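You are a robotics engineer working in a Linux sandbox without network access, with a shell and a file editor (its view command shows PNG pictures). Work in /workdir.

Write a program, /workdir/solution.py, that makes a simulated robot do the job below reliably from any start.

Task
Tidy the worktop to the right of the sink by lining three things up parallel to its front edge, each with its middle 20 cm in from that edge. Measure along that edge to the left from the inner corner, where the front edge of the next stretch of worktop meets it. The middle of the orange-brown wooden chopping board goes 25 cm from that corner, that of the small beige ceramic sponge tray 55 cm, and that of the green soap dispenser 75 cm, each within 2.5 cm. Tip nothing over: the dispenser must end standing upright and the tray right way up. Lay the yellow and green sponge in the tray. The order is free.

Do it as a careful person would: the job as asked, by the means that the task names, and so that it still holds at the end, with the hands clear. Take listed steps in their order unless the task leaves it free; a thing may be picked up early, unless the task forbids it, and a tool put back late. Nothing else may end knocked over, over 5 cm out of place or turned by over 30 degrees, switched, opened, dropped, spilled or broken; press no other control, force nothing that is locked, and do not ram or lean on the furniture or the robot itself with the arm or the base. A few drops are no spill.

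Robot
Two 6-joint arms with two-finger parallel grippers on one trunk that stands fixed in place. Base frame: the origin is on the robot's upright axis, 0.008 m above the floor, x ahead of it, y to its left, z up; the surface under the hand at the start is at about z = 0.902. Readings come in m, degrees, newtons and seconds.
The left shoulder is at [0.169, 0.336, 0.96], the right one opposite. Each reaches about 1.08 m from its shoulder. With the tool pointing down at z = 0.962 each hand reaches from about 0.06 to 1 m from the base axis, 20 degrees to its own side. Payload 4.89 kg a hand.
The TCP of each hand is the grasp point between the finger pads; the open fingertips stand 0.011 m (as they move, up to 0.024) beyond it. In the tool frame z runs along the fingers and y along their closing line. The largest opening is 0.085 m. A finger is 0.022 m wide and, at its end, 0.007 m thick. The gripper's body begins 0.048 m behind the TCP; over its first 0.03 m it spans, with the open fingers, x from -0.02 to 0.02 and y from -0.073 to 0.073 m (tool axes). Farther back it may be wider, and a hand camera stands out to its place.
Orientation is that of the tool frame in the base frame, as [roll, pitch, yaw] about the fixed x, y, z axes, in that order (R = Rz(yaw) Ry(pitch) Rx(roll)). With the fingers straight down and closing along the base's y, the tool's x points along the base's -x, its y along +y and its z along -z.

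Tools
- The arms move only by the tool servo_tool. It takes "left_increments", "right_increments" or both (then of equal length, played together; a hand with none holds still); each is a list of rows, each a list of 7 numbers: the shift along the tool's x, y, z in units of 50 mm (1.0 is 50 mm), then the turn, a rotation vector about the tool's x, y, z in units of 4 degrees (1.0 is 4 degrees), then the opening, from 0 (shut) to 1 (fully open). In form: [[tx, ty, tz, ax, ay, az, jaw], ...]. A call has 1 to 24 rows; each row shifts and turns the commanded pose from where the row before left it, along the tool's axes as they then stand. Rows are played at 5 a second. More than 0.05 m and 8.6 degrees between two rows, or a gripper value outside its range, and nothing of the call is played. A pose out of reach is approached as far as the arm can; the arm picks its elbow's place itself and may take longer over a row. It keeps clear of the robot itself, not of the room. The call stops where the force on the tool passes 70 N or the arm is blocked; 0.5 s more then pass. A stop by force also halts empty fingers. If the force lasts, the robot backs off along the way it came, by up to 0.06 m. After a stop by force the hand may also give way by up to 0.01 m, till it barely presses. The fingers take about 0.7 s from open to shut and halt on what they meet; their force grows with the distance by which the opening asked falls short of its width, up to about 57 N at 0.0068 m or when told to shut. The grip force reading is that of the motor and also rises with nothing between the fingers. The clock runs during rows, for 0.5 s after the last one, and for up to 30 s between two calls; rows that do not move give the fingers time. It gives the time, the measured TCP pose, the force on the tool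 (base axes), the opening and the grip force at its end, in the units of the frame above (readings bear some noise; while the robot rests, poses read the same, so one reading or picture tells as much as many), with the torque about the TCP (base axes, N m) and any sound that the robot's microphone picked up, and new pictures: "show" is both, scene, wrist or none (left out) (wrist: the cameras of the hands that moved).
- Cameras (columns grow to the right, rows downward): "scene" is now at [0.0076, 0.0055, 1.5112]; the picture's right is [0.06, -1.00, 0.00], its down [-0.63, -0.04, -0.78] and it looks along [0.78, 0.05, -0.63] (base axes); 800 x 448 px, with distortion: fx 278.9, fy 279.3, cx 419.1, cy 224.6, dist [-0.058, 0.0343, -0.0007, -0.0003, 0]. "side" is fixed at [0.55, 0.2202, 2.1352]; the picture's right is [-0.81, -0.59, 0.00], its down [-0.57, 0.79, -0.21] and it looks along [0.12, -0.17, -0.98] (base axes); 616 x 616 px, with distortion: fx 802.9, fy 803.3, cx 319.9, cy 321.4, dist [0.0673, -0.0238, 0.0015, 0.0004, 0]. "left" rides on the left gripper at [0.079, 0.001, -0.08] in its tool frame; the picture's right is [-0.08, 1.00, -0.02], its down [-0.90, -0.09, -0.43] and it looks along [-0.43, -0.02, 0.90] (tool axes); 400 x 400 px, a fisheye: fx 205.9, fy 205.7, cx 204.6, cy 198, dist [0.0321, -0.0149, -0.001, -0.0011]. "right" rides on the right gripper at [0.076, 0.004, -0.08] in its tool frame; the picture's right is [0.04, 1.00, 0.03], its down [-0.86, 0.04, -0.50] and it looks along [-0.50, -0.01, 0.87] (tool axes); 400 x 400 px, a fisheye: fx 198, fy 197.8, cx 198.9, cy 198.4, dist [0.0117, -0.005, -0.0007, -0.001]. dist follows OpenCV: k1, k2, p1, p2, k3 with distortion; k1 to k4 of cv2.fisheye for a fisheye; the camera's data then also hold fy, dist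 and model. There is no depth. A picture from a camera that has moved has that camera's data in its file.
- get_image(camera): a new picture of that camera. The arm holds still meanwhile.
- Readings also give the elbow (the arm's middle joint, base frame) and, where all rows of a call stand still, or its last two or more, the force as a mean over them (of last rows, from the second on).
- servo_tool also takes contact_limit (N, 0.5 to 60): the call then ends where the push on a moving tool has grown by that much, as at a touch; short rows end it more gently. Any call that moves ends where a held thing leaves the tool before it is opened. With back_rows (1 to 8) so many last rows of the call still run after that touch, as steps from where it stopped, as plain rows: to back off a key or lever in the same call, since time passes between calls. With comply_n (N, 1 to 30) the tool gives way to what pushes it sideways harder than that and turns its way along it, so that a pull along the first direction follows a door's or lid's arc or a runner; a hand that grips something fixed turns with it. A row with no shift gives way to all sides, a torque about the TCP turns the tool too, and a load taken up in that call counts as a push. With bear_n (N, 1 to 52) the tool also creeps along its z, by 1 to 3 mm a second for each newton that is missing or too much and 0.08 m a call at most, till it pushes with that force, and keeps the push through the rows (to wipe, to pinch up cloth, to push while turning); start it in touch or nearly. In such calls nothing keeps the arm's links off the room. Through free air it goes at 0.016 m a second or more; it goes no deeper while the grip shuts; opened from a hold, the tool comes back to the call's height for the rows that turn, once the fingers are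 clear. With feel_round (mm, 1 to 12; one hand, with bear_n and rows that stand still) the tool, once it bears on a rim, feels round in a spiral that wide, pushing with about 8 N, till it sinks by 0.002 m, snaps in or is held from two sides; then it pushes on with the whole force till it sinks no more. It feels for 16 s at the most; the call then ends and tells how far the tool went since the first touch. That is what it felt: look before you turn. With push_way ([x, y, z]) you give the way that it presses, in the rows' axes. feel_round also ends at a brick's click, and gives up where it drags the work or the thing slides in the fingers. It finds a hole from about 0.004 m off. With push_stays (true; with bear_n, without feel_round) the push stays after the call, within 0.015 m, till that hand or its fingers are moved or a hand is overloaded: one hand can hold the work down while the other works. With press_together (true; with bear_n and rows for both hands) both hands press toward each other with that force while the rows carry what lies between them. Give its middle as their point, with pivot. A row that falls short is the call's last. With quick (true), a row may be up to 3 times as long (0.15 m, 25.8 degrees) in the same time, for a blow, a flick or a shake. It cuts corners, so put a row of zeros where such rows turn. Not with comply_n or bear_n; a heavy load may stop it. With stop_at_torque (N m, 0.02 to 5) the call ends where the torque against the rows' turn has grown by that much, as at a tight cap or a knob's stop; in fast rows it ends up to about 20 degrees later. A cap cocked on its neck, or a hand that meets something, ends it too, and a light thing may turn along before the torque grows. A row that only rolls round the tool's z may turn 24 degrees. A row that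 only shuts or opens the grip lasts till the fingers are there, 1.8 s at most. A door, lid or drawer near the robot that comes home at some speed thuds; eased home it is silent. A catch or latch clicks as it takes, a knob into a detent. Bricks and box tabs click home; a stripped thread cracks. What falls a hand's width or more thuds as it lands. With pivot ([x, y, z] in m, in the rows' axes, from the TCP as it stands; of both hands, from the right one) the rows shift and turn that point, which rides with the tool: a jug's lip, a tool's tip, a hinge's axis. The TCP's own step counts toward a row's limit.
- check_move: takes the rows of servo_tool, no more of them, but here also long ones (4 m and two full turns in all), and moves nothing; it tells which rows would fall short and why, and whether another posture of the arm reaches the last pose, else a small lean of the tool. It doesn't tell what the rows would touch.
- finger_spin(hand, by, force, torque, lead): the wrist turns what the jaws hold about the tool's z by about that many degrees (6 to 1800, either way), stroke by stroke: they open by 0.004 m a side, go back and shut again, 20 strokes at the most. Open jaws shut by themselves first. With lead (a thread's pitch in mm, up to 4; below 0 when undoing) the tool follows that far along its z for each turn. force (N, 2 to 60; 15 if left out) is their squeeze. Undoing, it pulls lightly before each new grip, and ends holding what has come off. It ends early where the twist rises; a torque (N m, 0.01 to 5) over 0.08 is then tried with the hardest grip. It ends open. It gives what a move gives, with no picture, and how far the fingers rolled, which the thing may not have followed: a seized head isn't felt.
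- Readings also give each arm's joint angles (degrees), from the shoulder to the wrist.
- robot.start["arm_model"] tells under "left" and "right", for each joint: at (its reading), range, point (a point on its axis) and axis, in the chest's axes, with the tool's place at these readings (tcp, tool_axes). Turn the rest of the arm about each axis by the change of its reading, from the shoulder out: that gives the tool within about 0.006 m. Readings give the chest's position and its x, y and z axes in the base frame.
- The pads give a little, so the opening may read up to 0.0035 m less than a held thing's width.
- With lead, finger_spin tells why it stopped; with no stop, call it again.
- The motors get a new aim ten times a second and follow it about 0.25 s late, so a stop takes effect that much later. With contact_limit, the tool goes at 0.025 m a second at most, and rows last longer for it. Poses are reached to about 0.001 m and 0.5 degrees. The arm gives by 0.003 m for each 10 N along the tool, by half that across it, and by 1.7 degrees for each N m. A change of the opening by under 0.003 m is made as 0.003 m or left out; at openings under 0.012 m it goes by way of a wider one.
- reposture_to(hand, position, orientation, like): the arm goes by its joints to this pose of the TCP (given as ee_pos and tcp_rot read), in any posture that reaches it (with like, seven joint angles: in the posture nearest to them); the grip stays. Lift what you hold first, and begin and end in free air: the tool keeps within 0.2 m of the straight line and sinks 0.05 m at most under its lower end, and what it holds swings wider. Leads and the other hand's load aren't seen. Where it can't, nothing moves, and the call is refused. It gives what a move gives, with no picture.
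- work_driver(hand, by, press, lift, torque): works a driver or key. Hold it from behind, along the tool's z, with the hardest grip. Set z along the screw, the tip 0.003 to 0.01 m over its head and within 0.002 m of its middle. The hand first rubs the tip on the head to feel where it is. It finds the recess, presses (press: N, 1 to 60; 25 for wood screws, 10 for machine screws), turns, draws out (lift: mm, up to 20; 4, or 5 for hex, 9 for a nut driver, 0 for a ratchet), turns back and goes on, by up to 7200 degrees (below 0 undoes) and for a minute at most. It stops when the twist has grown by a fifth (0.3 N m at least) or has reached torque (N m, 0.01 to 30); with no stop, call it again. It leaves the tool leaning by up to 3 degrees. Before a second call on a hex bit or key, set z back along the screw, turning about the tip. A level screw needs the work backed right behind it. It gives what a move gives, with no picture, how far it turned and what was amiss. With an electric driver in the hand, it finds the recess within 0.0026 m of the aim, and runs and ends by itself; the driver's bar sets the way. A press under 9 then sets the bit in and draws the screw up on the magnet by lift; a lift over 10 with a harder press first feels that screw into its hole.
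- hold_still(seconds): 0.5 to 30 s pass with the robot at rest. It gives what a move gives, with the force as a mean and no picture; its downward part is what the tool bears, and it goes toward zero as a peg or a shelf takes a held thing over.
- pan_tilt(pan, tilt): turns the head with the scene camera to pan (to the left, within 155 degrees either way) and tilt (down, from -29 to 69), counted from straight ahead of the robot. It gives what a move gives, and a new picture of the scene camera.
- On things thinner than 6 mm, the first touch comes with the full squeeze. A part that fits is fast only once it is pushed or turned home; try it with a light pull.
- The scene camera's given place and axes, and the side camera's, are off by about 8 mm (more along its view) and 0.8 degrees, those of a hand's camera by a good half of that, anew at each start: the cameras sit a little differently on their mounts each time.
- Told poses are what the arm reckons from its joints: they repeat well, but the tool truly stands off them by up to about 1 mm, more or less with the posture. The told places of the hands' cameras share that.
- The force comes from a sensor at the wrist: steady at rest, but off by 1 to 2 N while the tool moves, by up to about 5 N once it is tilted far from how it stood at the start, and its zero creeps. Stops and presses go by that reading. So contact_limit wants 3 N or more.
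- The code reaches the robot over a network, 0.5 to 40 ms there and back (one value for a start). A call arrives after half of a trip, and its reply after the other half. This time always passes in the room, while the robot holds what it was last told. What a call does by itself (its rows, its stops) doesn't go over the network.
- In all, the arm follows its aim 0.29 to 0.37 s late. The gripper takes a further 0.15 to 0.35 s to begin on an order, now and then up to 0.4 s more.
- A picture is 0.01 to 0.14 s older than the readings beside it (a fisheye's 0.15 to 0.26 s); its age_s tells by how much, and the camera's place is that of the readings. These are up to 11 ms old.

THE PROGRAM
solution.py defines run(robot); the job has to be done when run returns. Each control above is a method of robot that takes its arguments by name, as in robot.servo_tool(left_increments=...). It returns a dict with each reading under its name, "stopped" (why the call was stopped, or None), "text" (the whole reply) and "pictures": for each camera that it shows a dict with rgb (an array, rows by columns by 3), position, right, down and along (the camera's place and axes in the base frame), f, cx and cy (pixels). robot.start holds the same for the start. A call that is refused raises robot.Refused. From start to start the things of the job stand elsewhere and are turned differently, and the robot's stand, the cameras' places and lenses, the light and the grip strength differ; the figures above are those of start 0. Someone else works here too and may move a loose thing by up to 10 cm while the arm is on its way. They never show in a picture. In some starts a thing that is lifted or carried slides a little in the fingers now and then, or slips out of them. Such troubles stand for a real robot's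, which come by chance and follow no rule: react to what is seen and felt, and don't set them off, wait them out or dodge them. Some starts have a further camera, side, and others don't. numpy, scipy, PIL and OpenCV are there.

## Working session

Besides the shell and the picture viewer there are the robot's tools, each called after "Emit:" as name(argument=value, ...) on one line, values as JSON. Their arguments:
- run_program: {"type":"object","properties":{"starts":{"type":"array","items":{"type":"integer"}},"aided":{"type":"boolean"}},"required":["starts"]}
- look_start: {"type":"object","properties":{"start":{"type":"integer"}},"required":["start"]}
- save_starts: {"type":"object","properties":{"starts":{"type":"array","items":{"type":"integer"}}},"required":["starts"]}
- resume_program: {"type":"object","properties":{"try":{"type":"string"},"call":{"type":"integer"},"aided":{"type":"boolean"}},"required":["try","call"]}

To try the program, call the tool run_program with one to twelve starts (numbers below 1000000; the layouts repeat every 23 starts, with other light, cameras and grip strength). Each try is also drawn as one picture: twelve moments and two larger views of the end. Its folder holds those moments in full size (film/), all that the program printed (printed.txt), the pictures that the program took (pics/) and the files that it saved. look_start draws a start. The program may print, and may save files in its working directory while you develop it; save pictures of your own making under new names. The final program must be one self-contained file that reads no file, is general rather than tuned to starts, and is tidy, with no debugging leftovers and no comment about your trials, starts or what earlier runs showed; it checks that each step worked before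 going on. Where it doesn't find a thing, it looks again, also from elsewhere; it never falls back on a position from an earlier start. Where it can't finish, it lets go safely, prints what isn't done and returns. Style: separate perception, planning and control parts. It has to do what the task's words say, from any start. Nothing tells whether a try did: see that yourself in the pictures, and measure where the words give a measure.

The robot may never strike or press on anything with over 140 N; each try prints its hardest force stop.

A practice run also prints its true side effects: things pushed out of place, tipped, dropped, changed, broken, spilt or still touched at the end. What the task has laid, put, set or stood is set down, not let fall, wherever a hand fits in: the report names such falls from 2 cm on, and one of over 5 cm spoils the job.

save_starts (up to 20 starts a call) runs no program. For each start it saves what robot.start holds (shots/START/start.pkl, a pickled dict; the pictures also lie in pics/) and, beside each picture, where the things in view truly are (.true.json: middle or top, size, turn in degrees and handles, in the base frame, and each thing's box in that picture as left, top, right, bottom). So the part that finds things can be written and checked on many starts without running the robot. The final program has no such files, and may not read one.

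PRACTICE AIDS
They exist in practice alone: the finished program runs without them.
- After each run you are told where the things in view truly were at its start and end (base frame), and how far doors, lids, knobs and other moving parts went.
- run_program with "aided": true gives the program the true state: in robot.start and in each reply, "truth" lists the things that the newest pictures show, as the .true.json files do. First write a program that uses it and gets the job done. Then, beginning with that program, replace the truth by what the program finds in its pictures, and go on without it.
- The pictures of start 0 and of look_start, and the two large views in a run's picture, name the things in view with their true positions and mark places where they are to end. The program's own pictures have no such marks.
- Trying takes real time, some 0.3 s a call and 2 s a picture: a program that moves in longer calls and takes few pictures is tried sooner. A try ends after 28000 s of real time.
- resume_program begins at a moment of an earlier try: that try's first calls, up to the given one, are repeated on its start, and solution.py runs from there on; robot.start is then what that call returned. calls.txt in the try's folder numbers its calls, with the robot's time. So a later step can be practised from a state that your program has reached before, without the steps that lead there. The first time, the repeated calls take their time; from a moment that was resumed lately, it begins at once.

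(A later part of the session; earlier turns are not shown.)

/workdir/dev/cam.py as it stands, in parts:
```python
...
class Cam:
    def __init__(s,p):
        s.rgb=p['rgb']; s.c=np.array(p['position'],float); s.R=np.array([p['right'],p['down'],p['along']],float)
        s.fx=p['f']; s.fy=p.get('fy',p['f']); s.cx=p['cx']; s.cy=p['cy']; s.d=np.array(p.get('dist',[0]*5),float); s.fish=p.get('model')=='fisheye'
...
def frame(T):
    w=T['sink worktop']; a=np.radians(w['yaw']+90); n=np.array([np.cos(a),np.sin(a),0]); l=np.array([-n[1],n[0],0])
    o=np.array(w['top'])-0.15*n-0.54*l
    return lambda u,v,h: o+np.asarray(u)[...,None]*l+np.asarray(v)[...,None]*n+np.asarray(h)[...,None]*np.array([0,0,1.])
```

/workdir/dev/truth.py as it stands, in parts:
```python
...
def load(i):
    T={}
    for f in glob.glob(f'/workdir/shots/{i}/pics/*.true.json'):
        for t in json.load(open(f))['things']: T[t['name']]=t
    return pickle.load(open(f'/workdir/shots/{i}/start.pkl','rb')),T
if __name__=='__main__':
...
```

View /workdir/dev/m.png

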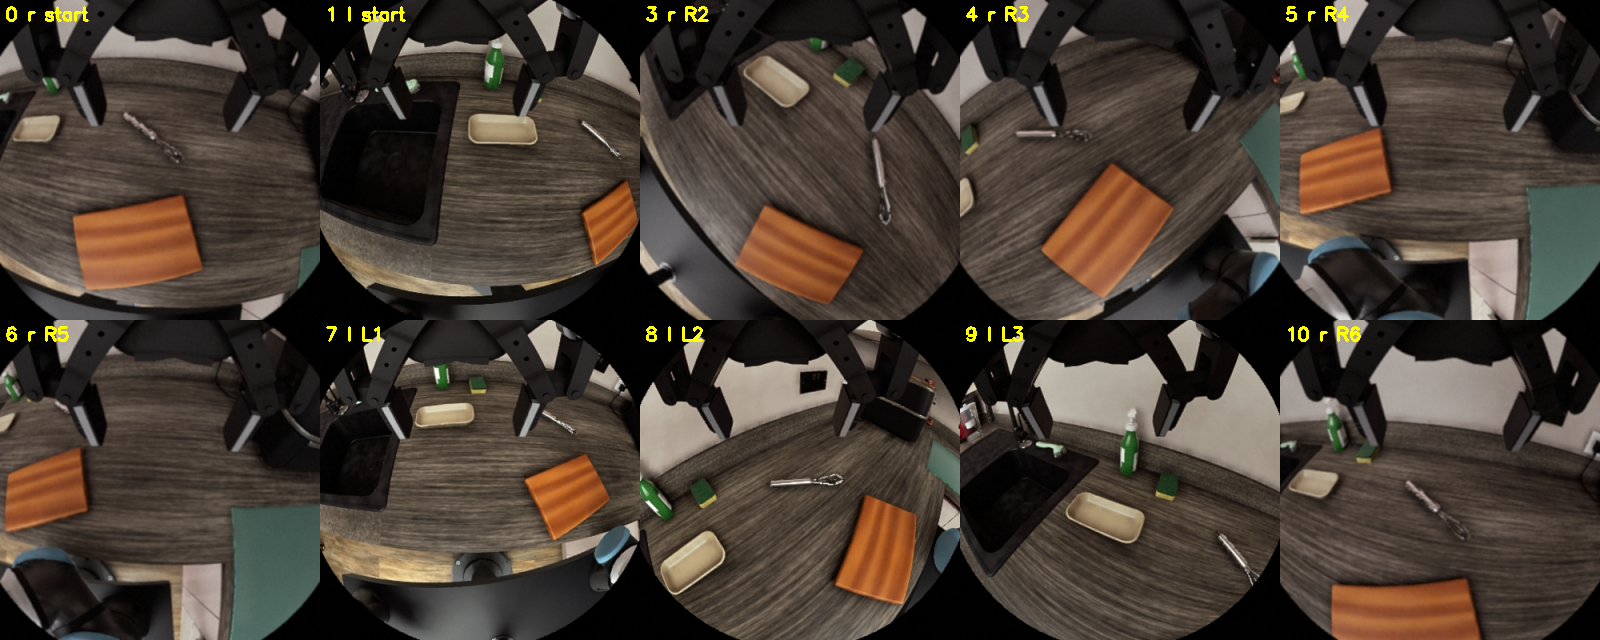

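View /workdir/runs/005_start19/film.png

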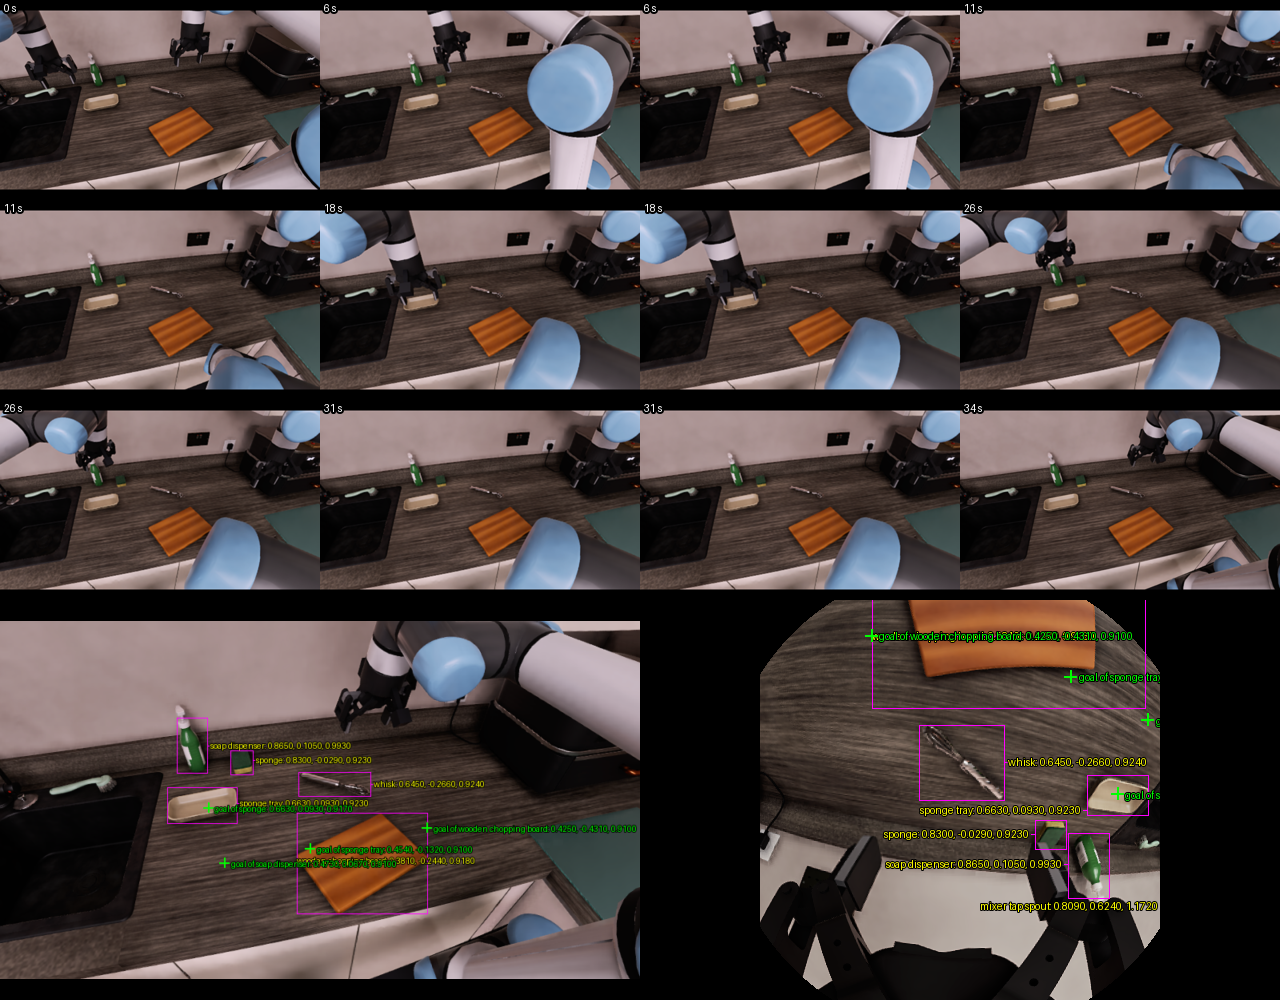

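```bash
cd /workdir; mkdir -p src; cat > src/10_model.py <<'EOF'
"""Lines up a chopping board, a sponge tray and a soap dispenser, and lays the sponge in the tray.

Parts: models of the robot and the things, perception, planning, control, and the job itself.
Lengths are in metres, angles in degrees, and poses are 4 x 4 matrices in the base frame. The
worktop's frame stands at the inner corner: x points in from the front edge, y to the left along it.
"""
from dataclasses import dataclass, field, replace
from functools import cached_property
from itertools import combinations, product

import cv2
import numpy as np
from scipy import ndimage
from scipy.optimize import least_squares
from scipy.spatial import ConvexHull, cKDTree
from scipy.spatial.transform import Rotation

BOARD, TRAY, SPONGE, DISPENSER = "chopping board", "sponge tray", "sponge", "soap dispenser"
HANDS = ("left", "right")
FROM_EDGE = 0.20
FROM_CORNER = {BOARD: 0.25, TRAY: 0.55, DISPENSER: 0.75}


# --------------------------------------------------------------------------------------------------
# Geometry
# --------------------------------------------------------------------------------------------------

def shift(x=0.0, y=0.0, z=0.0):
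    pose = np.eye(4)
    pose[:3, 3] = x, y, z
    return pose


def turn(axes, angles):
    pose = np.eye(4)
    pose[:3, :3] = Rotation.from_euler(axes, angles, degrees=True).as_matrix()
    return pose


def inverse(pose):
    return np.linalg.inv(pose)


def transform(pose, points):
    return np.asarray(points, float) @ pose[:3, :3].T + pose[:3, 3]


def unit(vectors):
    return vectors / np.linalg.norm(vectors, axis=-1, keepdims=True)


def heading_of(pose):
    return np.degrees(np.arctan2(pose[1, 0], pose[0, 0]))


def wrapped(angle, period=360.0):
    return (angle + period / 2) % period - period / 2


def apart(a, b):
    """The distance and the angle between two poses."""
    cosine = (np.trace(a[:3, :3].T @ b[:3, :3]) - 1) / 2
    return np.linalg.norm(a[:3, 3] - b[:3, 3]), np.degrees(np.arccos(np.clip(cosine, -1, 1)))


def between(a, b, fractions):
    """Poses on the straight way from a to b."""
    fractions = np.asarray(fractions, float)[:, None]
    rotation = Rotation.from_matrix(a[:3, :3].T @ b[:3, :3]).as_rotvec()
    poses = np.tile(a, (len(fractions), 1, 1))
    poses[:, :3, :3] = a[:3, :3] @ Rotation.from_rotvec(fractions * rotation).as_matrix()
    poses[:, :3, 3] += fractions * (b[:3, 3] - a[:3, 3])
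    return poses


def grid(xs, ys, z=0.0):
    """The points of a level grid, one row for each x."""
    x, y = np.meshgrid(xs, ys, indexing="ij")
    return np.stack([x, y, np.full(x.shape, float(z))], -1)


def pointing(heading=0.0, lean=0.0):
    """The tool's orientation with the fingers leaning from straight down toward the heading."""
    return turn("z", heading) @ turn("y", 180 - lean)


# --------------------------------------------------------------------------------------------------
# Models of the robot and the things
# --------------------------------------------------------------------------------------------------

FULL_OPENING = 0.085


def fingertip_reach(opening):
    """How far the fingertips stand beyond the TCP: they swing forward as they shut."""
    return float(np.interp(opening, [0, 0.03, 0.05, 0.07, 0.085], [0.0245, 0.0235, 0.021, 0.0165, 0.011]))


def hand_spheres(opening):
    """Spheres (x, y, z, radius in the tool frame) that cover the gripper and its camera."""
    tip, pad = fingertip_reach(opening), opening / 2
    spheres = [(0, 0, z, 0.041) for z in (-0.125, -0.155, -0.185, -0.215)]
    spheres += [(0.087, 0, -0.097, 0.032), (0.052, 0, -0.12, 0.02)]
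    for side in (-1, 1):
        spheres += [(x, side * (pad + 0.005), tip - 0.005, 0.0055) for x in (-0.0065, 0.0065)]
        spheres += [(x, side * (pad + 0.006), tip - back, 0.0075)
                    for x in (-0.005, 0.005) for back in (0.016, 0.027, 0.038)]
        knuckle = np.array([0, side * (pad + 0.024), tip - 0.056, 0.016])
        outer_root, inner_root = (0, side * 0.06, tip - 0.1, 0.016), (0, side * 0.016, -0.072, 0.022)
        spheres += list(np.linspace(knuckle, outer_root, 4))
        spheres += list(np.linspace(knuckle - (0, side * 0.016, 0, 0), inner_root, 4))
        spheres += [(0, side * 0.028, -0.092, 0.024)]
        spheres += [(-0.044, side * 0.01, z, 0.017) for z in (-0.1, -0.118)]
    return np.array(spheres, float)


def moved_spheres(poses, spheres):
    """The spheres as they ride on each of the poses."""
    centres = np.einsum("nij,kj->nki", poses[:, :3, :3], spheres[:, :3]) + poses[:, None, :3, 3]
    return np.dstack([centres, np.broadcast_to(spheres[:, 3], centres.shape[:2])])


class Arm:
    """Kinematics of one arm, for many postures at once. Joint angles are in radians."""

    def __init__(self, start, hand):
        model, chest = start["arm_model"][hand], np.eye(4)
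        chest[:3, :3], chest[:3, 3] = np.transpose(start["chest axes"]), start["chest position"]
        self.used = np.any(model["axis"], axis=1)
        self.axes = unit(np.array(model["axis"])[self.used] @ chest[:3, :3].T)
        self.points = transform(chest, np.array(model["point"])[self.used])
        self.rest = np.radians(model["at"])[self.used]
        self.limits = np.radians(model["range"])[self.used]
        tool = shift(*model["tcp"])
        tool[:3, :3] = Rotation.from_matrix(np.transpose(model["tool_axes"])).as_matrix()
        self.tool = chest @ tool

    def forward(self, joints):
        """The tool's pose, and a point on each joint's axis and that axis."""
        link = np.tile(np.eye(4), (len(joints), 1, 1))
        points, axes = [], []
        for axis, point, angles in zip(self.axes, self.points, (joints - self.rest).T):
            axes.append(link[:, :3, :3] @ axis)
            points.append(link[:, :3, :3] @ point + link[:, :3, 3])
            step = np.tile(np.eye(4), (len(joints), 1, 1))
            step[:, :3, :3] = Rotation.from_rotvec(angles[:, None] * axis).as_matrix()
            step[:, :3, 3] = point - step[:, :3, :3] @ point
            link = link @ step
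        return link @ self.tool, np.stack(points, 1), np.stack(axes, 1)

    def solve(self, poses):
        """The joints for each pose, and their margin in degrees from limits and singular postures."""
        joints = np.tile(self.rest, (len(poses), 1))
        unsolved = np.arange(len(poses))
        for _ in range(25):
            tool, points, axes = self.forward(joints[unsolved])
            wanted = poses[unsolved]
            twist = Rotation.from_matrix(wanted[:, :3, :3] @ tool[:, :3, :3].transpose(0, 2, 1))
            error = np.hstack([wanted[:, :3, 3] - tool[:, :3, 3], twist.as_rotvec()])
            jacobian = np.dstack([np.cross(axes, tool[:, None, :3, 3] - points), axes])
            normal = jacobian @ jacobian.transpose(0, 2, 1) + 1e-3 * np.eye(6)
            step = np.linalg.solve(normal, jacobian @ error[..., None])[..., 0]
            step /= np.maximum(1, np.abs(step).max(1, keepdims=True) / 0.35)
            joints[unsolved] = np.clip(joints[unsolved] + step, *self.limits.T)
            unsolved = unsolved[np.abs(error).max(1) > 5e-4]
            if not len(unsolved):
                break
        room = np.column_stack([joints - self.limits[:, 0], self.limits[:, 1] - joints,
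                                np.arcsin(np.abs(np.sin(joints[:, 4]))) - 0.15])
        margin = np.degrees(room.min(1))
        margin[unsolved] = -np.inf
        return joints, margin

    def spheres(self, joints, opening):
        """Spheres that cover the arm and its hand in each posture."""
        tool, points, axes = self.forward(joints)
        shoulder, elbow, forearm_end, wrist = (points[:, i] for i in (1, 2, 3, 4))
        across, along = axes[:, 1], tool[:, :3, 2]
        upper_end = elbow + 1.15 * across * np.sum((shoulder - elbow) * across, 1, keepdims=True)
        hub = tool[:, :3, 3] + along * np.sum((wrist - tool[:, :3, 3]) * along, 1, keepdims=True)
        links = [(shoulder, upper_end, 0.065, 7), (elbow, forearm_end, 0.052, 9)]
        links += [(a + 0.035 * unit(a - b), b, 0.046, 5)
                  for a, b in ((forearm_end, wrist), (wrist, hub), (hub, hub + 0.01 * along))]
        parts = [np.dstack([np.linspace(a, b, count, axis=1), np.full((len(a), count), radius)])
                 for a, b, radius, count in links]
        return np.concatenate([moved_spheres(tool, hand_spheres(opening))] + parts, 1)


def ring(height, half_length, half_width, radius):
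    """Points round a level rectangle with rounded corners."""
    points = []
    for quarter, signs in enumerate([(1, 1), (-1, 1), (-1, -1), (1, -1)]):
        angles = (quarter + np.linspace(0, 1, 7)) * np.pi / 2
        centre = np.multiply(signs, (half_length - radius, half_width - radius))
        points += [(*(centre + radius * np.array([np.cos(a), np.sin(a)])), height) for a in angles]
    return np.array(points)


# Cross-sections of each thing from the foot up: height, half length, half width, corner radius.
SECTIONS = {
    BOARD: [(0.001, 0.124, 0.084, 0.003), (0.016, 0.125, 0.085, 0.003)],
    TRAY: [(0.0, 0.081, 0.036, 0.014), (0.026, 0.09, 0.045, 0.022)],
    SPONGE: [(0.001, 0.04, 0.025, 0.003), (0.025, 0.04, 0.025, 0.003)],
    DISPENSER: [(0.001, 0.026, 0.026, 0.026), (0.112, 0.026, 0.026, 0.026), (0.152, 0.012, 0.012, 0.012)],
}
PUMP_SECTIONS = [(0.165, 0.013, 0.013, 0.013), (0.185, 0.035, 0.035, 0.035), (0.198, 0.035, 0.035, 0.035)]
TRAY_FLOOR = 0.005


@dataclass(frozen=True, eq=False)
class Thing:
    """A thing where it was seen: its frame stands in the middle of its foot, with x along it."""
    name: str
    pose: np.ndarray
    scale: float = 1.0

    @property
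    def place(self):
        return self.pose[:3, 3]

    @property
    def height(self):
        return SECTIONS[self.name][-1][0] * self.scale

    def outline(self):
        """Points whose convex hull is the thing's coloured body."""
        return transform(self.pose, OUTLINES[self.name] * self.scale)

    def body(self):
        """Points all over the thing, some millimetres apart."""
        return transform(self.pose, BODIES[self.name] * self.scale)


def body_points(sections, spacing=0.007):
    """Points that fill the solid with these cross-sections."""
    sections, layers = np.array(sections), []
    for height in np.linspace(0, sections[-1, 0], int(sections[-1, 0] / 0.01) + 2):
        length, width, radius = (np.interp(height, sections[:, 0], sections[:, i]) for i in (1, 2, 3))
        xs, ys = (np.linspace(-half, half, 2 * int(half / spacing) + 3) for half in (length, width))
        points = grid(xs, ys, height).reshape(-1, 3)
        beyond = np.maximum(np.abs(points[:, :2]) - (length - radius, width - radius), 0)
        layers.append(points[np.linalg.norm(beyond, axis=1) < radius + 0.0015])
    return np.vstack(layers)


OUTLINES = {name: np.vstack([ring(*section) for section in SECTIONS[name]]) for name in SECTIONS}
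BODIES = {name: body_points(SECTIONS[name] + PUMP_SECTIONS * (name == DISPENSER)) for name in SECTIONS}


EOF
cat > src/20_camera.py <<'EOF'
# --------------------------------------------------------------------------------------------------
# Perception: cameras
# --------------------------------------------------------------------------------------------------

class View:
    """A picture with its camera model. The mount is the camera's error: a shift and a rotation vector."""

    def __init__(self, camera, picture, robot_spheres, mount):
        self.camera, self.rgb, self.robot_spheres = camera, np.asarray(picture["rgb"]), robot_spheres
        self.told = shift(*picture["position"])
        axes = np.column_stack([picture["right"], picture["down"], picture["along"]])
        self.told[:3, :3] = Rotation.from_matrix(axes).as_matrix()
        self.focal = np.array([picture["f"], picture.get("fy", picture["f"])], float)
        self.centre = np.array([picture["cx"], picture["cy"]], float)
        self.angles, self.radii = self.lens_curve(picture)
        self.pose = self.mounted(mount)

    @staticmethod
    def lens_curve(picture):
        """A table of the angle from the optical axis against the radius in the picture."""
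        angles, k = np.linspace(0, 1.25, 500), np.append(picture.get("dist", []), np.zeros(5))
        if picture.get("model") == "fisheye":
            return angles, angles * np.polyval([k[3], k[2], k[1], k[0], 1], angles ** 2)
        radii = np.tan(angles) * np.polyval([k[4], k[1], k[0], 1], np.tan(angles) ** 2)
        return angles, np.maximum.accumulate(radii)

    def mounted(self, mount):
        error = shift(*mount[:3])
        error[:3, :3] = Rotation.from_rotvec(mount[3:]).as_matrix()
        return self.told @ error

    @property
    def eye(self):
        return self.pose[:3, 3]

    def project(self, points):
        local = transform(inverse(self.pose), points)
        off_axis = np.linalg.norm(local[..., :2], axis=-1, keepdims=True) + 1e-12
        radius = np.interp(np.arctan2(off_axis, local[..., 2:]), self.angles, self.radii, right=50)
        return local[..., :2] / off_axis * radius * self.focal + self.centre

    def local_rays(self, pixels):
        flat = (np.asarray(pixels, float) - self.centre) / self.focal
        radius = np.linalg.norm(flat, axis=-1, keepdims=True) + 1e-12
        angle = np.interp(radius, self.radii, self.angles)
        return np.concatenate([flat / radius * np.sin(angle), np.cos(angle)], -1)

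    def rays(self, pixels):
        return self.local_rays(pixels) @ self.pose[:3, :3].T

    def sample(self, image, points):
        """The values of an image of this view at a grid of points; zero outside the picture."""
        pixels = self.project(points).astype(np.float32)
        return cv2.remap(image.astype(np.float32), pixels[..., 0], pixels[..., 1], cv2.INTER_LINEAR)

    def sees(self, points):
        return self.sample(self.clear, points) > 0.99

    @cached_property
    def pixel_rays(self):
        return self.local_rays(np.dstack(np.indices(self.rgb.shape[:2])[::-1])).astype(np.float32)

    @cached_property
    def clear(self):
        """The pixels that show the room: inside the lens's circle and not behind the robot."""
        off_axis = np.degrees(np.arccos(self.pixel_rays[..., 2])).astype(int)
        lit = cv2.blur(self.rgb, (5, 5)).max(2) > 25
        share_lit = np.bincount(off_axis[lit], minlength=90) / (np.bincount(off_axis.ravel(), minlength=90) + 1)
        clear = off_axis < np.flatnonzero(share_lit > 0.1).max(initial=0) - 1
        clear[:2] = clear[-2:] = clear[:, :2] = clear[:, -2:] = False
        for centre, radius in zip(transform(inverse(self.pose), self.robot_spheres[:, :3]),
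                                  self.robot_spheres[:, 3] + 0.004):
            distance = np.linalg.norm(centre)
            if distance > radius + 0.01 and centre[2] > 0:
                clear &= self.pixel_rays @ centre.astype(np.float32) < np.sqrt(distance ** 2 - radius ** 2)
        return clear

    @cached_property
    def log_rgb(self):
        return np.log(cv2.GaussianBlur(self.rgb.astype(np.float32), (0, 0), 0.6) + 6)

    def remount(self, mount):
        self.pose = self.mounted(mount)
        self.__dict__.pop("clear", None)


def on_level(eyes, rays, height):
    """Where rays come down on the level plane of that height."""
    return eyes + rays * (height - eyes[..., 2:]) / np.minimum(rays[..., 2:], -1e-3)


def grain_map(view, points):
    """The fine texture that the view shows at a grid of points, and where it shows any."""
    grey, seen = view.sample(view.log_rgb.mean(2), points), view.sees(points)
    seen &= unit(points - view.eye)[..., 2] < -0.5
    return np.clip(cv2.GaussianBlur(grey, (0, 0), 0.8) - cv2.GaussianBlur(grey, (0, 0), 4), -0.15, 0.15), seen


def patch_matches(first, second, half=16, reach=14):
    """Pairs of places in two grain maps that show the same patch."""
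    (grain_a, seen_a), (grain_b, seen_b) = first, second
    usable = ndimage.minimum_filter(seen_a & seen_b, 2 * half + 9, mode="constant")
    wide = half + reach
    for row, col in product(*(range(wide, size - wide, 22) for size in usable.shape)):
        if not usable[row, col]:
            continue
        patch = grain_a[row - half:row + half + 1, col - half:col + half + 1]
        area = grain_b[row - wide:row + wide + 1, col - wide:col + wide + 1]
        score = cv2.matchTemplate(area, patch, cv2.TM_CCOEFF_NORMED)
        i, j = np.unravel_index(score.argmax(), score.shape)
        if score[i, j] > 0.65 and 0 < i < 2 * reach and 0 < j < 2 * reach:
            fine = [(s[0] - s[2]) / (2 * (s[0] - 2 * s[1] + s[2]) - 1e-9)
                    for s in (score[i - 1:i + 2, j], score[i, j - 1:j + 2])]
            yield (row, col), (row + i - reach + fine[0], col + j - reach + fine[1])


def calibrate(views, height, height_spread):
    """A hand camera's mount and the worktop's height that bring the grain in its views to agree."""
    cell, origin = 0.0015, np.mean([view.eye for view in views], 0)[:2] - (0.25, 0.6)
    points = grid(origin[0] + cell * np.arange(480), origin[1] + cell * np.arange(800), height)
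    maps = [grain_map(view, points) for view in views]
    indices, rays = [], []
    for pair in combinations(range(len(views)), 2):
        for places in patch_matches(maps[pair[0]], maps[pair[1]]):
            indices.append(pair)
            rays.append([transform(inverse(views[i].pose), [*(origin + cell * np.array(place)), height])
                         for i, place in zip(pair, places)])
    if len(indices) < 30:
        return None
    indices, rays = np.array(indices), np.array(rays)
    spread = np.array([0.004] * 3 + [0.007] * 3 + [height_spread])

    def mismatch(x):
        poses = np.array([view.mounted(x[:6] * spread[:6]) for view in views])[indices]
        hits = on_level(poses[..., :3, 3], np.einsum("nkij,nkj->nki", poses[..., :3, :3], rays),
                        height + x[6] * spread[6])
        return (hits[:, 0] - hits[:, 1])[:, :2].ravel()

    x = np.zeros(7)
    for tolerance in (0.01, 0.004, 0.002, 0.001, 0.0007, 0.0007):
        weights = 1 / np.sqrt(1 + (mismatch(x) / tolerance) ** 4) / 0.0015
        x = least_squares(lambda x: np.append(weights * mismatch(x), x), x).x
    return x[:6] * spread[:6], height + x[6] * spread[6]


EOF
cat > dev/lib.py <<'EOF'
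import glob,pickle,sys,time
exec(compile(''.join(open(f).read() for f in sorted(glob.glob('/workdir/src/*.py'))),'ALL','exec'))
np.set_printoptions(precision=4,suppress=True,linewidth=170)
def true_frame(T):
    w=T['sink worktop']; return shift(*w['top'])@turn('z',w['yaw']+90)@shift(-0.15,-0.54)
def load_views(run):
    L=pickle.load(open(run+'/log.pkl','rb'))
    n=int(run.split('start')[-1]); s0=L[0]['st'] if 'arm_model' in L[0]['st'] else pickle.load(open(f'/workdir/shots/{n}/start.pkl','rb'))
    arms={h:Arm(s0,h) for h in HANDS}; V=[]
    for e in L:
        sp=np.vstack([arms[h].spheres(np.radians(e['st'][h+'_joint angles'])[arms[h].used][None],e['st'][h+'_gripper_width'])[0] for h in HANDS])
        v=View(e['cam'],e['pic'],sp,np.zeros(6)); v.tag=e['tag']; v.T=e['T']; v.st=e['st']; V.append(v)
    return V,arms
def tile(ims,cols,fn='/workdir/dev/m.png'):
    ims=list(ims)
    while len(ims)%cols: ims.append(np.zeros_like(ims[0]))
    cv2.imwrite(fn,np.vstack([np.hstack(ims[i:i+cols]) for i in range(0,len(ims),cols)]).clip(0,255).astype(np.uint8)[...,::-1])
EOF
cat > dev/t4.py <<'EOF'
exec(open('/workdir/dev/lib.py').read())
for run in sorted(glob.glob('runs/005_*')):
    V,arms=load_views(run); z=V[0].T['sink worktop']['top'][2]; print(run,z)
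    for h,tags in (('right',('start','R2','R3')),('right',None),('left',None)):
        vs=[v for v in V if v.camera==h and (tags is None or v.tag in tags)]; t=time.time(); hh=0.91
        for it in range(2):
            m,hh=calibrate(vs,hh,0.02)
            for v in vs: v.remount(m)
        print('  ',h,len(vs),(m[:3]*1000).round(1),np.degrees(m[3:]).round(2),'dz %.1f'%((hh-z)*1000),'%.1fs'%(time.time()-t),'| fixed',(calibrate(vs,z,0.0002)[0][:3]*1000).round(1))
e=[]
for v in V:
    for h in HANDS:
        p=arms[h].forward(np.radians(v.st[h+'_joint angles'])[arms[h].used][None])[0][0]; e.append(apart(p,shift(*v.st[h+'_ee_pos'])@turn('xyz',v.st[h+'_tcp_rot'])))
print(np.max(e,0))
V2,_=load_views('runs/004_start2')
tile([np.where(v.clear[...,None],v.rgb,v.rgb*1.5+[60,0,0]) for v in [V[0],V[1],V[4],V[8],V2[0],V2[7],V2[8],V2[25]]],4)
EOF
python3 dev/t4.py
```

```text
runs/005_start1 0.918
   right 3 [-3.8  6.6 -1.6] [-0.62 -0.11  0.54] dz -1.3 1.1s | fixed [-3.3  6.3 -1.9]
   right 6 [-3.3  7.3 -2.2] [-0.58 -0.07  0.42] dz -0.2 2.8s | fixed [-3.3  7.3 -2.3]
   left 4 [-2.2  5.2  6.3] [-0.67 -0.22  0.21] dz -0.9 1.4s | fixed [-2.4  5.4  6. ]
runs/005_start11 0.907
   right 3 [1.1 1.6 8.9] [-0.26  0.27  0.09] dz -0.0 1.1s | fixed [1.1 1.6 8.9]
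   right 6 [0.6 2.3 7.1] [-0.26  0.3   0.1 ] dz 0.8 2.8s | fixed [0.6 2.1 7.4]
   left 4 [-4.7  2.9  3.3] [-0.65 -0.11 -0.14] dz 2.0 1.1s | fixed [-4.9  2.2  4.2]
runs/005_start13 0.903
   right 3 [-1.  -0.9 -1.4] [-0.68  0.13  0.  ] dz -3.6 1.0s | fixed [-1.   0.1 -3.7]
   right 6 [-1.3 -0.  -3.9] [-0.65  0.1   0.19] dz -0.6 2.9s | fixed [-1.2  0.1 -4. ]
   left 4 [-0.2  1.5  7.2] [ 0.07 -0.15 -0.34] dz -1.4 1.1s | fixed [-0.1  2.1  6.5]
runs/005_start15 0.915
   right 3 [ 0.2  3.7 -5.9] [0.02 0.03 0.02] dz 0.1 0.9s | fixed [ 0.2  3.7 -5.8]
   right 6 [ 0.8  3.2 -5.3] [ 0.03  0.06 -0.11] dz 0.6 2.6s | fixed [ 0.7  3.  -5.2]
   left 4 [-3.1  0.5 -7. ] [ 0.03 -0.2  -0.16] dz 2.4 1.4s | fixed [-2.6 -0.6 -5.9]
runs/005_start19 0.91
   right 3 [1.5 2.3 0.3] [-0.45 -0.19  0.38] dz 0.8 1.1s | fixed [1.2 2.4 0.1]
   right 6 [2.2 3.  1.9] [-0.35 -0.04 -0.15] dz -1.5 3.1s | fixed [2.  3.3 1.7]
   left 4 [-2.2 -0.7 -4.6] [0.16 0.18 0.23] dz 0.3 1.5s | fixed [-2.1 -0.8 -4.4]
runs/005_start22 0.902
   right 3 [ 2.   4.2 15. ] [0.07 0.08 0.66] dz 1.6 1.1s | fixed [ 1.5  5.1 14.5]
   right 6 [ 1.1  5.3 14.5] [0.09 0.07 0.76] dz -0.2 3.0s | fixed [ 1.1  5.3 14.4]
   left 4 [-0.2  1.5  5.1] [0.07 0.09 0.28] dz -0.3 1.4s | fixed [-0.2  1.6  5. ]
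runs/005_start3 0.906
   right 3 [0.8 5.1 0.6] [-0.15  0.55 -0.02] dz 1.2 1.0s | fixed [0.8 4.2 1.4]
   right 6 [ 0.3  5.4 -0.3] [-0.18  0.46  0.22] dz 0.8 2.7s | fixed [ 0.2  5.3 -0.2]
   left 4 [ 2.7 -0.7 -8.1] [ 0.18  0.16 -0.26] dz 1.7 1.1s | fixed [ 2.7 -1.7 -7. ]
runs/005_start4 0.907
   right 3 [ 0.2 -0.5  3. ] [-0.02 -0.25  0.27] dz 1.5 1.1s | fixed [-0.  -0.6  3.9]
   right 6 [ 0.3 -0.9  4.5] [-0.06 -0.26  0.18] dz -0.3 3.2s | fixed [ 0.3 -0.8  4.4]
   left 4 [0.9 1.9 1.1] [-0.26  0.41 -0.07] dz 0.4 1.5s | fixed [1.  1.7 1.2]
runs/005_start6 0.913
   right 3 [-0.7  1.3 -5.9] [-0.71 -0.22  0.09] dz -0.8 1.1s | fixed [-0.6  1.7 -6.6]
   right 6 [-0.3  2.  -7.5] [-0.7  -0.2  -0.03] dz 0.7 3.0s | fixed [-0.3  1.9 -7.4]
   left 4 [5.  3.1 5.2] [ 0.15 -0.24 -0.31] dz -0.2 1.3s | fixed [5.  3.2 5. ]
runs/005_start8 0.9
   right 3 [ 2.2  3.4 -1.5] [ 0.24  0.2  -0.  ] dz -3.6 1.2s | fixed [ 2.1  3.1 -4.8]
   right 6 [ 2.6  3.6 -4. ] [0.18 0.2  0.04] dz -0.3 3.1s | fixed [ 2.6  3.7 -4.1]
   left 4 [1.2 3.1 5.1] [ 0.18  0.23 -0.08] dz 1.7 1.3s | fixed [1.3 2.5 6.3]
[0.0011 0.1613]
```

View /workdir/dev/m.png

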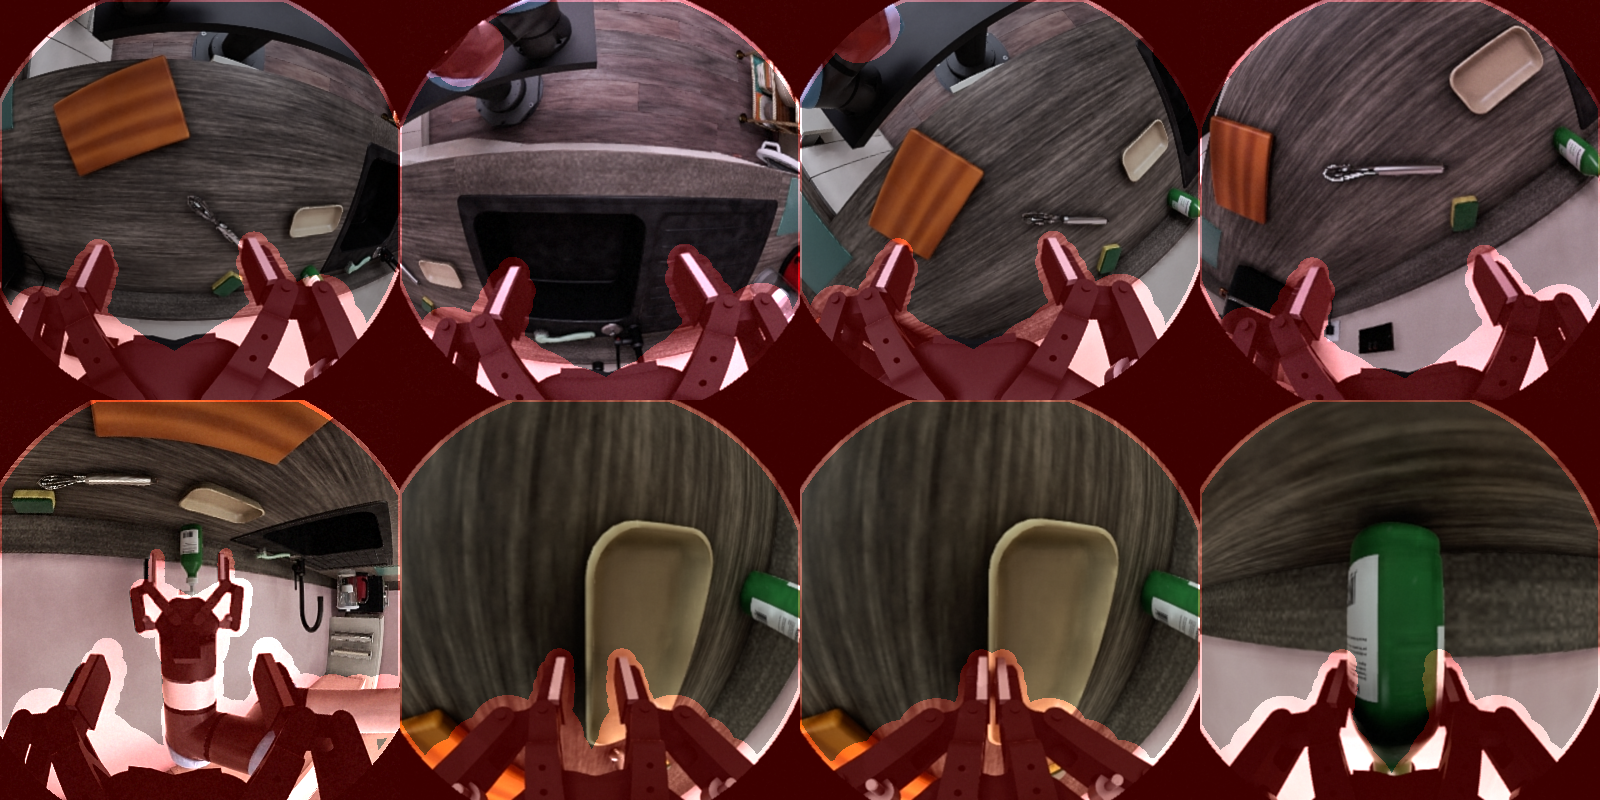

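```bash
cd /workdir; cat >> dev/lib.py <<'EOF'
import os
def calibrated(run):
    V,arms=load_views(run); z=V[0].T['sink worktop']['top'][2]; fn='/workdir/dev/cal_'+os.path.basename(run)+'.pkl'
    if os.path.exists(fn): M=pickle.load(open(fn,'rb'))
    else:
        M={}
        for h in HANDS:
            vs=[v for v in V if v.camera==h][:7]
            for it in range(2):
                M[h]=calibrate(vs,z,0.0003)[0]
                for v in vs: v.remount(M[h])
        pickle.dump(M,open(fn,'wb'))
    for v in V:
        if v.camera in M: v.remount(M[v.camera])
    return V,arms
EOF
cat > dev/t5.py <<'EOF'
exec(open('/workdir/dev/lib.py').read())
ims=[]
for s in (8,19,11):
    V,_=calibrated(f'runs/005_start{s}'); F=true_frame(V[0].T)
    P=transform(F,grid(np.arange(0.7,-0.2,-0.0025),np.arange(1.1,-0.25,-0.0025)))
    for tags in (('start','R2','R3'),('R3','R4','R5')):
        vs=[v for v in V if v.camera=='right' and v.tag in tags]
        S=[(v.sample(v.log_rgb,P),v.sees(P)) for v in vs]; D=np.full(P.shape[:2],np.nan)
        for (a,sa),(b,sb) in combinations(S,2):
            m=sa&sb; d=a-b; d-=np.median(d[m],0); d=np.abs(cv2.GaussianBlur(d,(0,0),1)).max(2); D=np.fmax(D,np.where(m,d,np.nan))
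        im=np.dstack([np.nan_to_num(D)*500]*3); im[np.isnan(D)]=(0,0,120); im[280,::4]=im[::4,440]=(255,0,0); ims.append(im)
    vs=[v for v in V if v.camera!='scene']
    A=np.array([np.where(v.sees(P)[...,None],v.sample(v.log_rgb,P)-np.median(v.sample(v.log_rgb,P)[v.sees(P)],0),np.nan) for v in vs])
    im=np.nan_to_num(np.exp(np.nanmedian(A,0))*80); im[280,::4]=im[::4,440]=im[32,::4]=(255,0,0); ims.append(im)
tile(ims,3)
ims=[]
for s in (8,19):
    V,_=calibrated(f'runs/005_start{s}'); F=true_frame(V[0].T)
    # upstand: where the grain stops agreeing, and its top edge by triangulation
    vs=[v for v in V if v.camera!='scene']; us=np.arange(0.3,0.7,0.002); xs=np.arange(0.58,0.68,0.001)
    best=[]
    for v in vs:
        P=transform(F,grid(xs,us)); g=np.where(v.sees(P),v.sample(v.log_rgb.mean(2),P),np.nan)
        hs=np.arange(0.03,0.16,0.0005); P=transform(F,np.stack([np.full((len(hs),len(us)),0.63),np.tile(us,(len(hs),1)),np.tile(hs[:,None],(1,len(us)))],-1))
        ok=v.sees(P)[90:170].all(0)
        if ok.sum()>20:
            pr=np.median(v.sample(v.rgb.mean(2),P)[:,ok],1); h=hs[90+np.argmax(np.gradient(pr)[90:170])]; e=transform(inverse(F),v.eye); print(s,v.tag,'top at v=.63: %.4f slope %.2f'%(h,(e[2]-h)/(0.63-e[0])))
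    for v in vs[-3:]:
        P=transform(F,grid(np.arange(0.7,0.55,-0.0006),np.arange(0.7,0.376,-0.0006))); im=v.sample(v.rgb,P)*2.2
        for k in (0.6,0.62,0.64): im[int((0.7-k)/0.0006),::8]=(255,0,0)
        ims.append(im[:,:540])
tile(ims,3,'dev/m2.png')
cv2.imwrite('dev/m.png',np.vstack([cv2.imread('dev/m.png')[:,:1620],cv2.imread('dev/m2.png')]))
V,_=load_views('runs/003_start0'); F=true_frame(V[0].T); v=V[4]
cv2.imwrite('dev/m2.png',np.hstack([V[4].rgb[...,::-1],V[3].rgb[...,::-1]]))
EOF
python3 -W ignore dev/t5.py
```

```text
8 start top at v=.63: 0.0970 slope 0.55
8 R2 top at v=.63: 0.0985 slope 0.65
8 R3 top at v=.63: 0.0985 slope 0.52
8 R5 top at v=.63: 0.0950 slope 0.34
8 L1 top at v=.63: 0.0980 slope 0.42
8 L2 top at v=.63: 0.0975 slope 0.57
8 L3 top at v=.63: 0.0970 slope 0.55
8 R6 top at v=.63: 0.0955 slope 0.50
19 start top at v=.63: 0.0955 slope 0.59
19 start top at v=.63: 0.0945 slope 0.55
19 R2 top at v=.63: 0.0970 slope 0.72
19 R3 top at v=.63: 0.0960 slope 0.56
19 L2 top at v=.63: 0.0955 slope 0.56
19 L3 top at v=.63: 0.0955 slope 0.56
19 R6 top at v=.63: 0.0950 slope 0.50
```

View /workdir/dev/m.png

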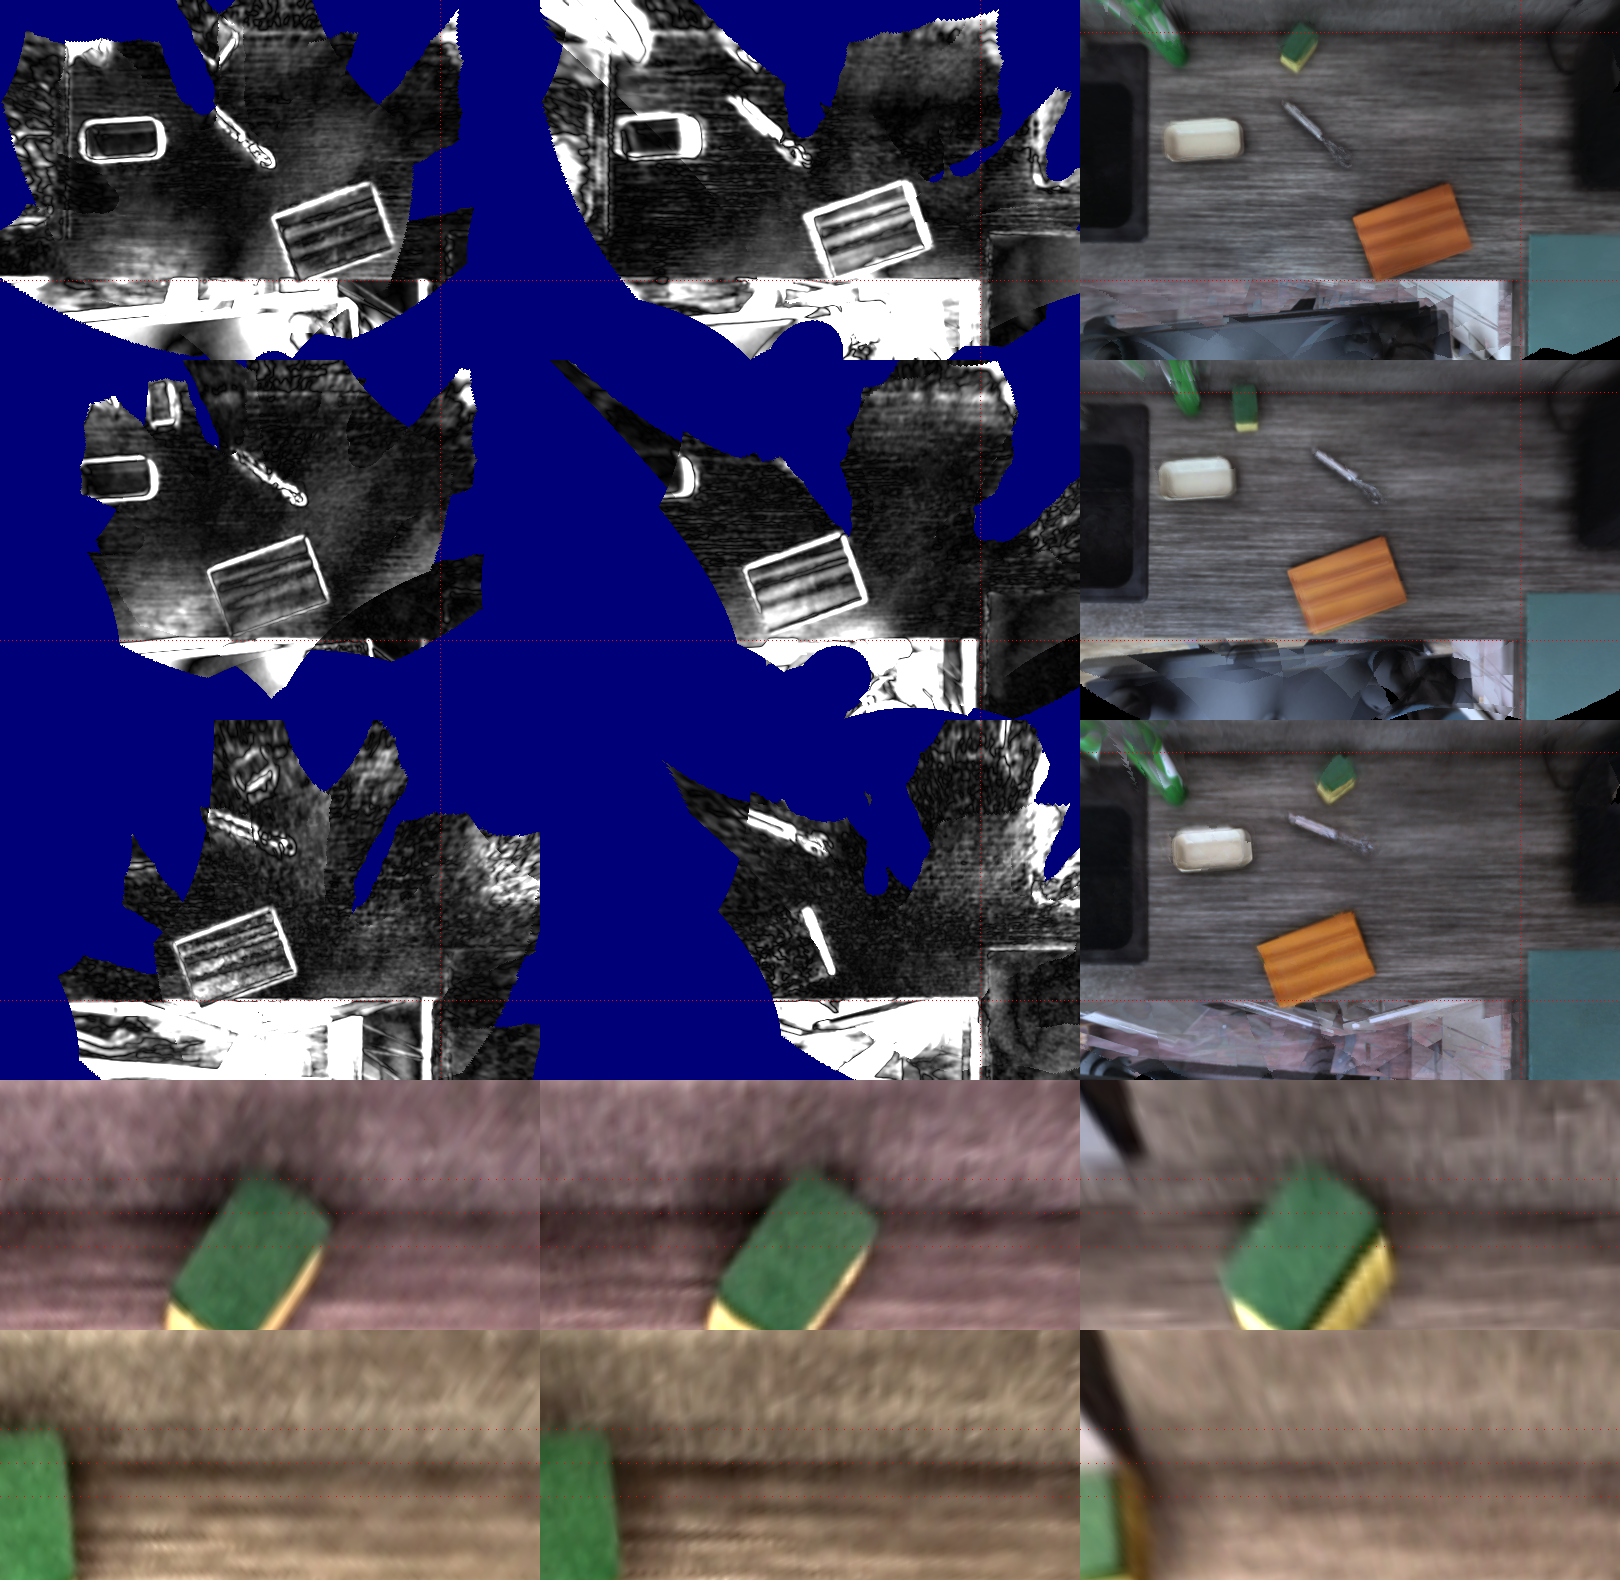

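View /workdir/dev/m2.png

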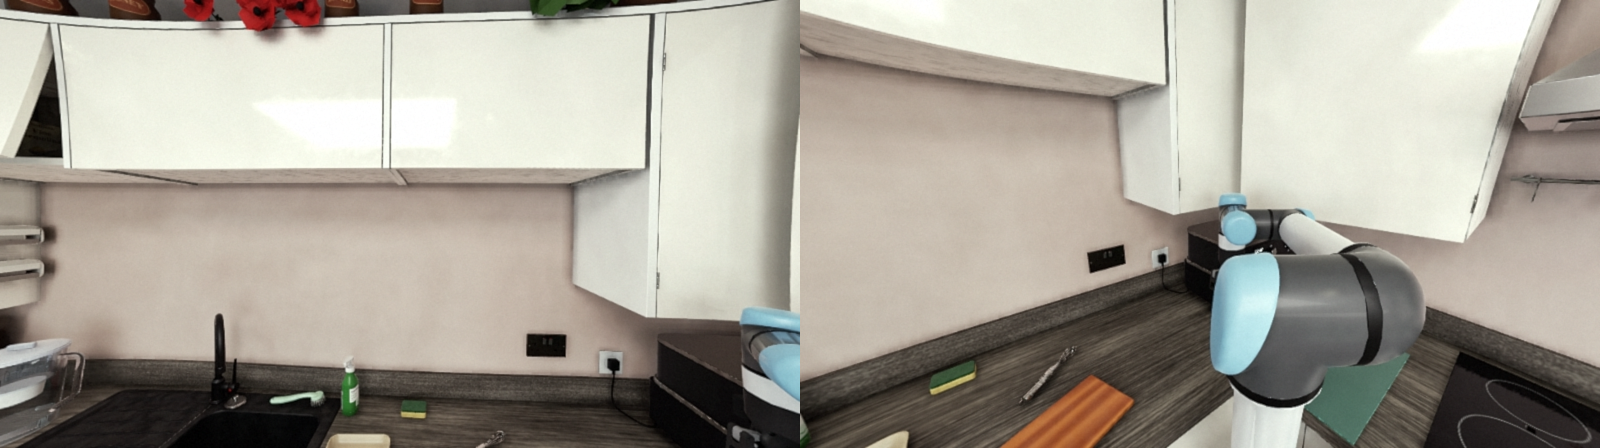

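```bash
cd /workdir; cat > dev/t6.py <<'EOF'
exec(open('/workdir/dev/lib.py').read())
ims=[]
for i in range(40):
    s=pickle.load(open(f'shots/{i}/start.pkl','rb')); im=cv2.resize(s['pictures']['scene']['rgb'][:,400:],None,fx=0.48,fy=0.48,interpolation=cv2.INTER_AREA); cv2.putText(im,str(i),(3,15),0,0.5,(255,255,0),2); ims.append(im)
tile(ims,8)
EOF
python3 dev/t6.py
```

```text
(no output)
```

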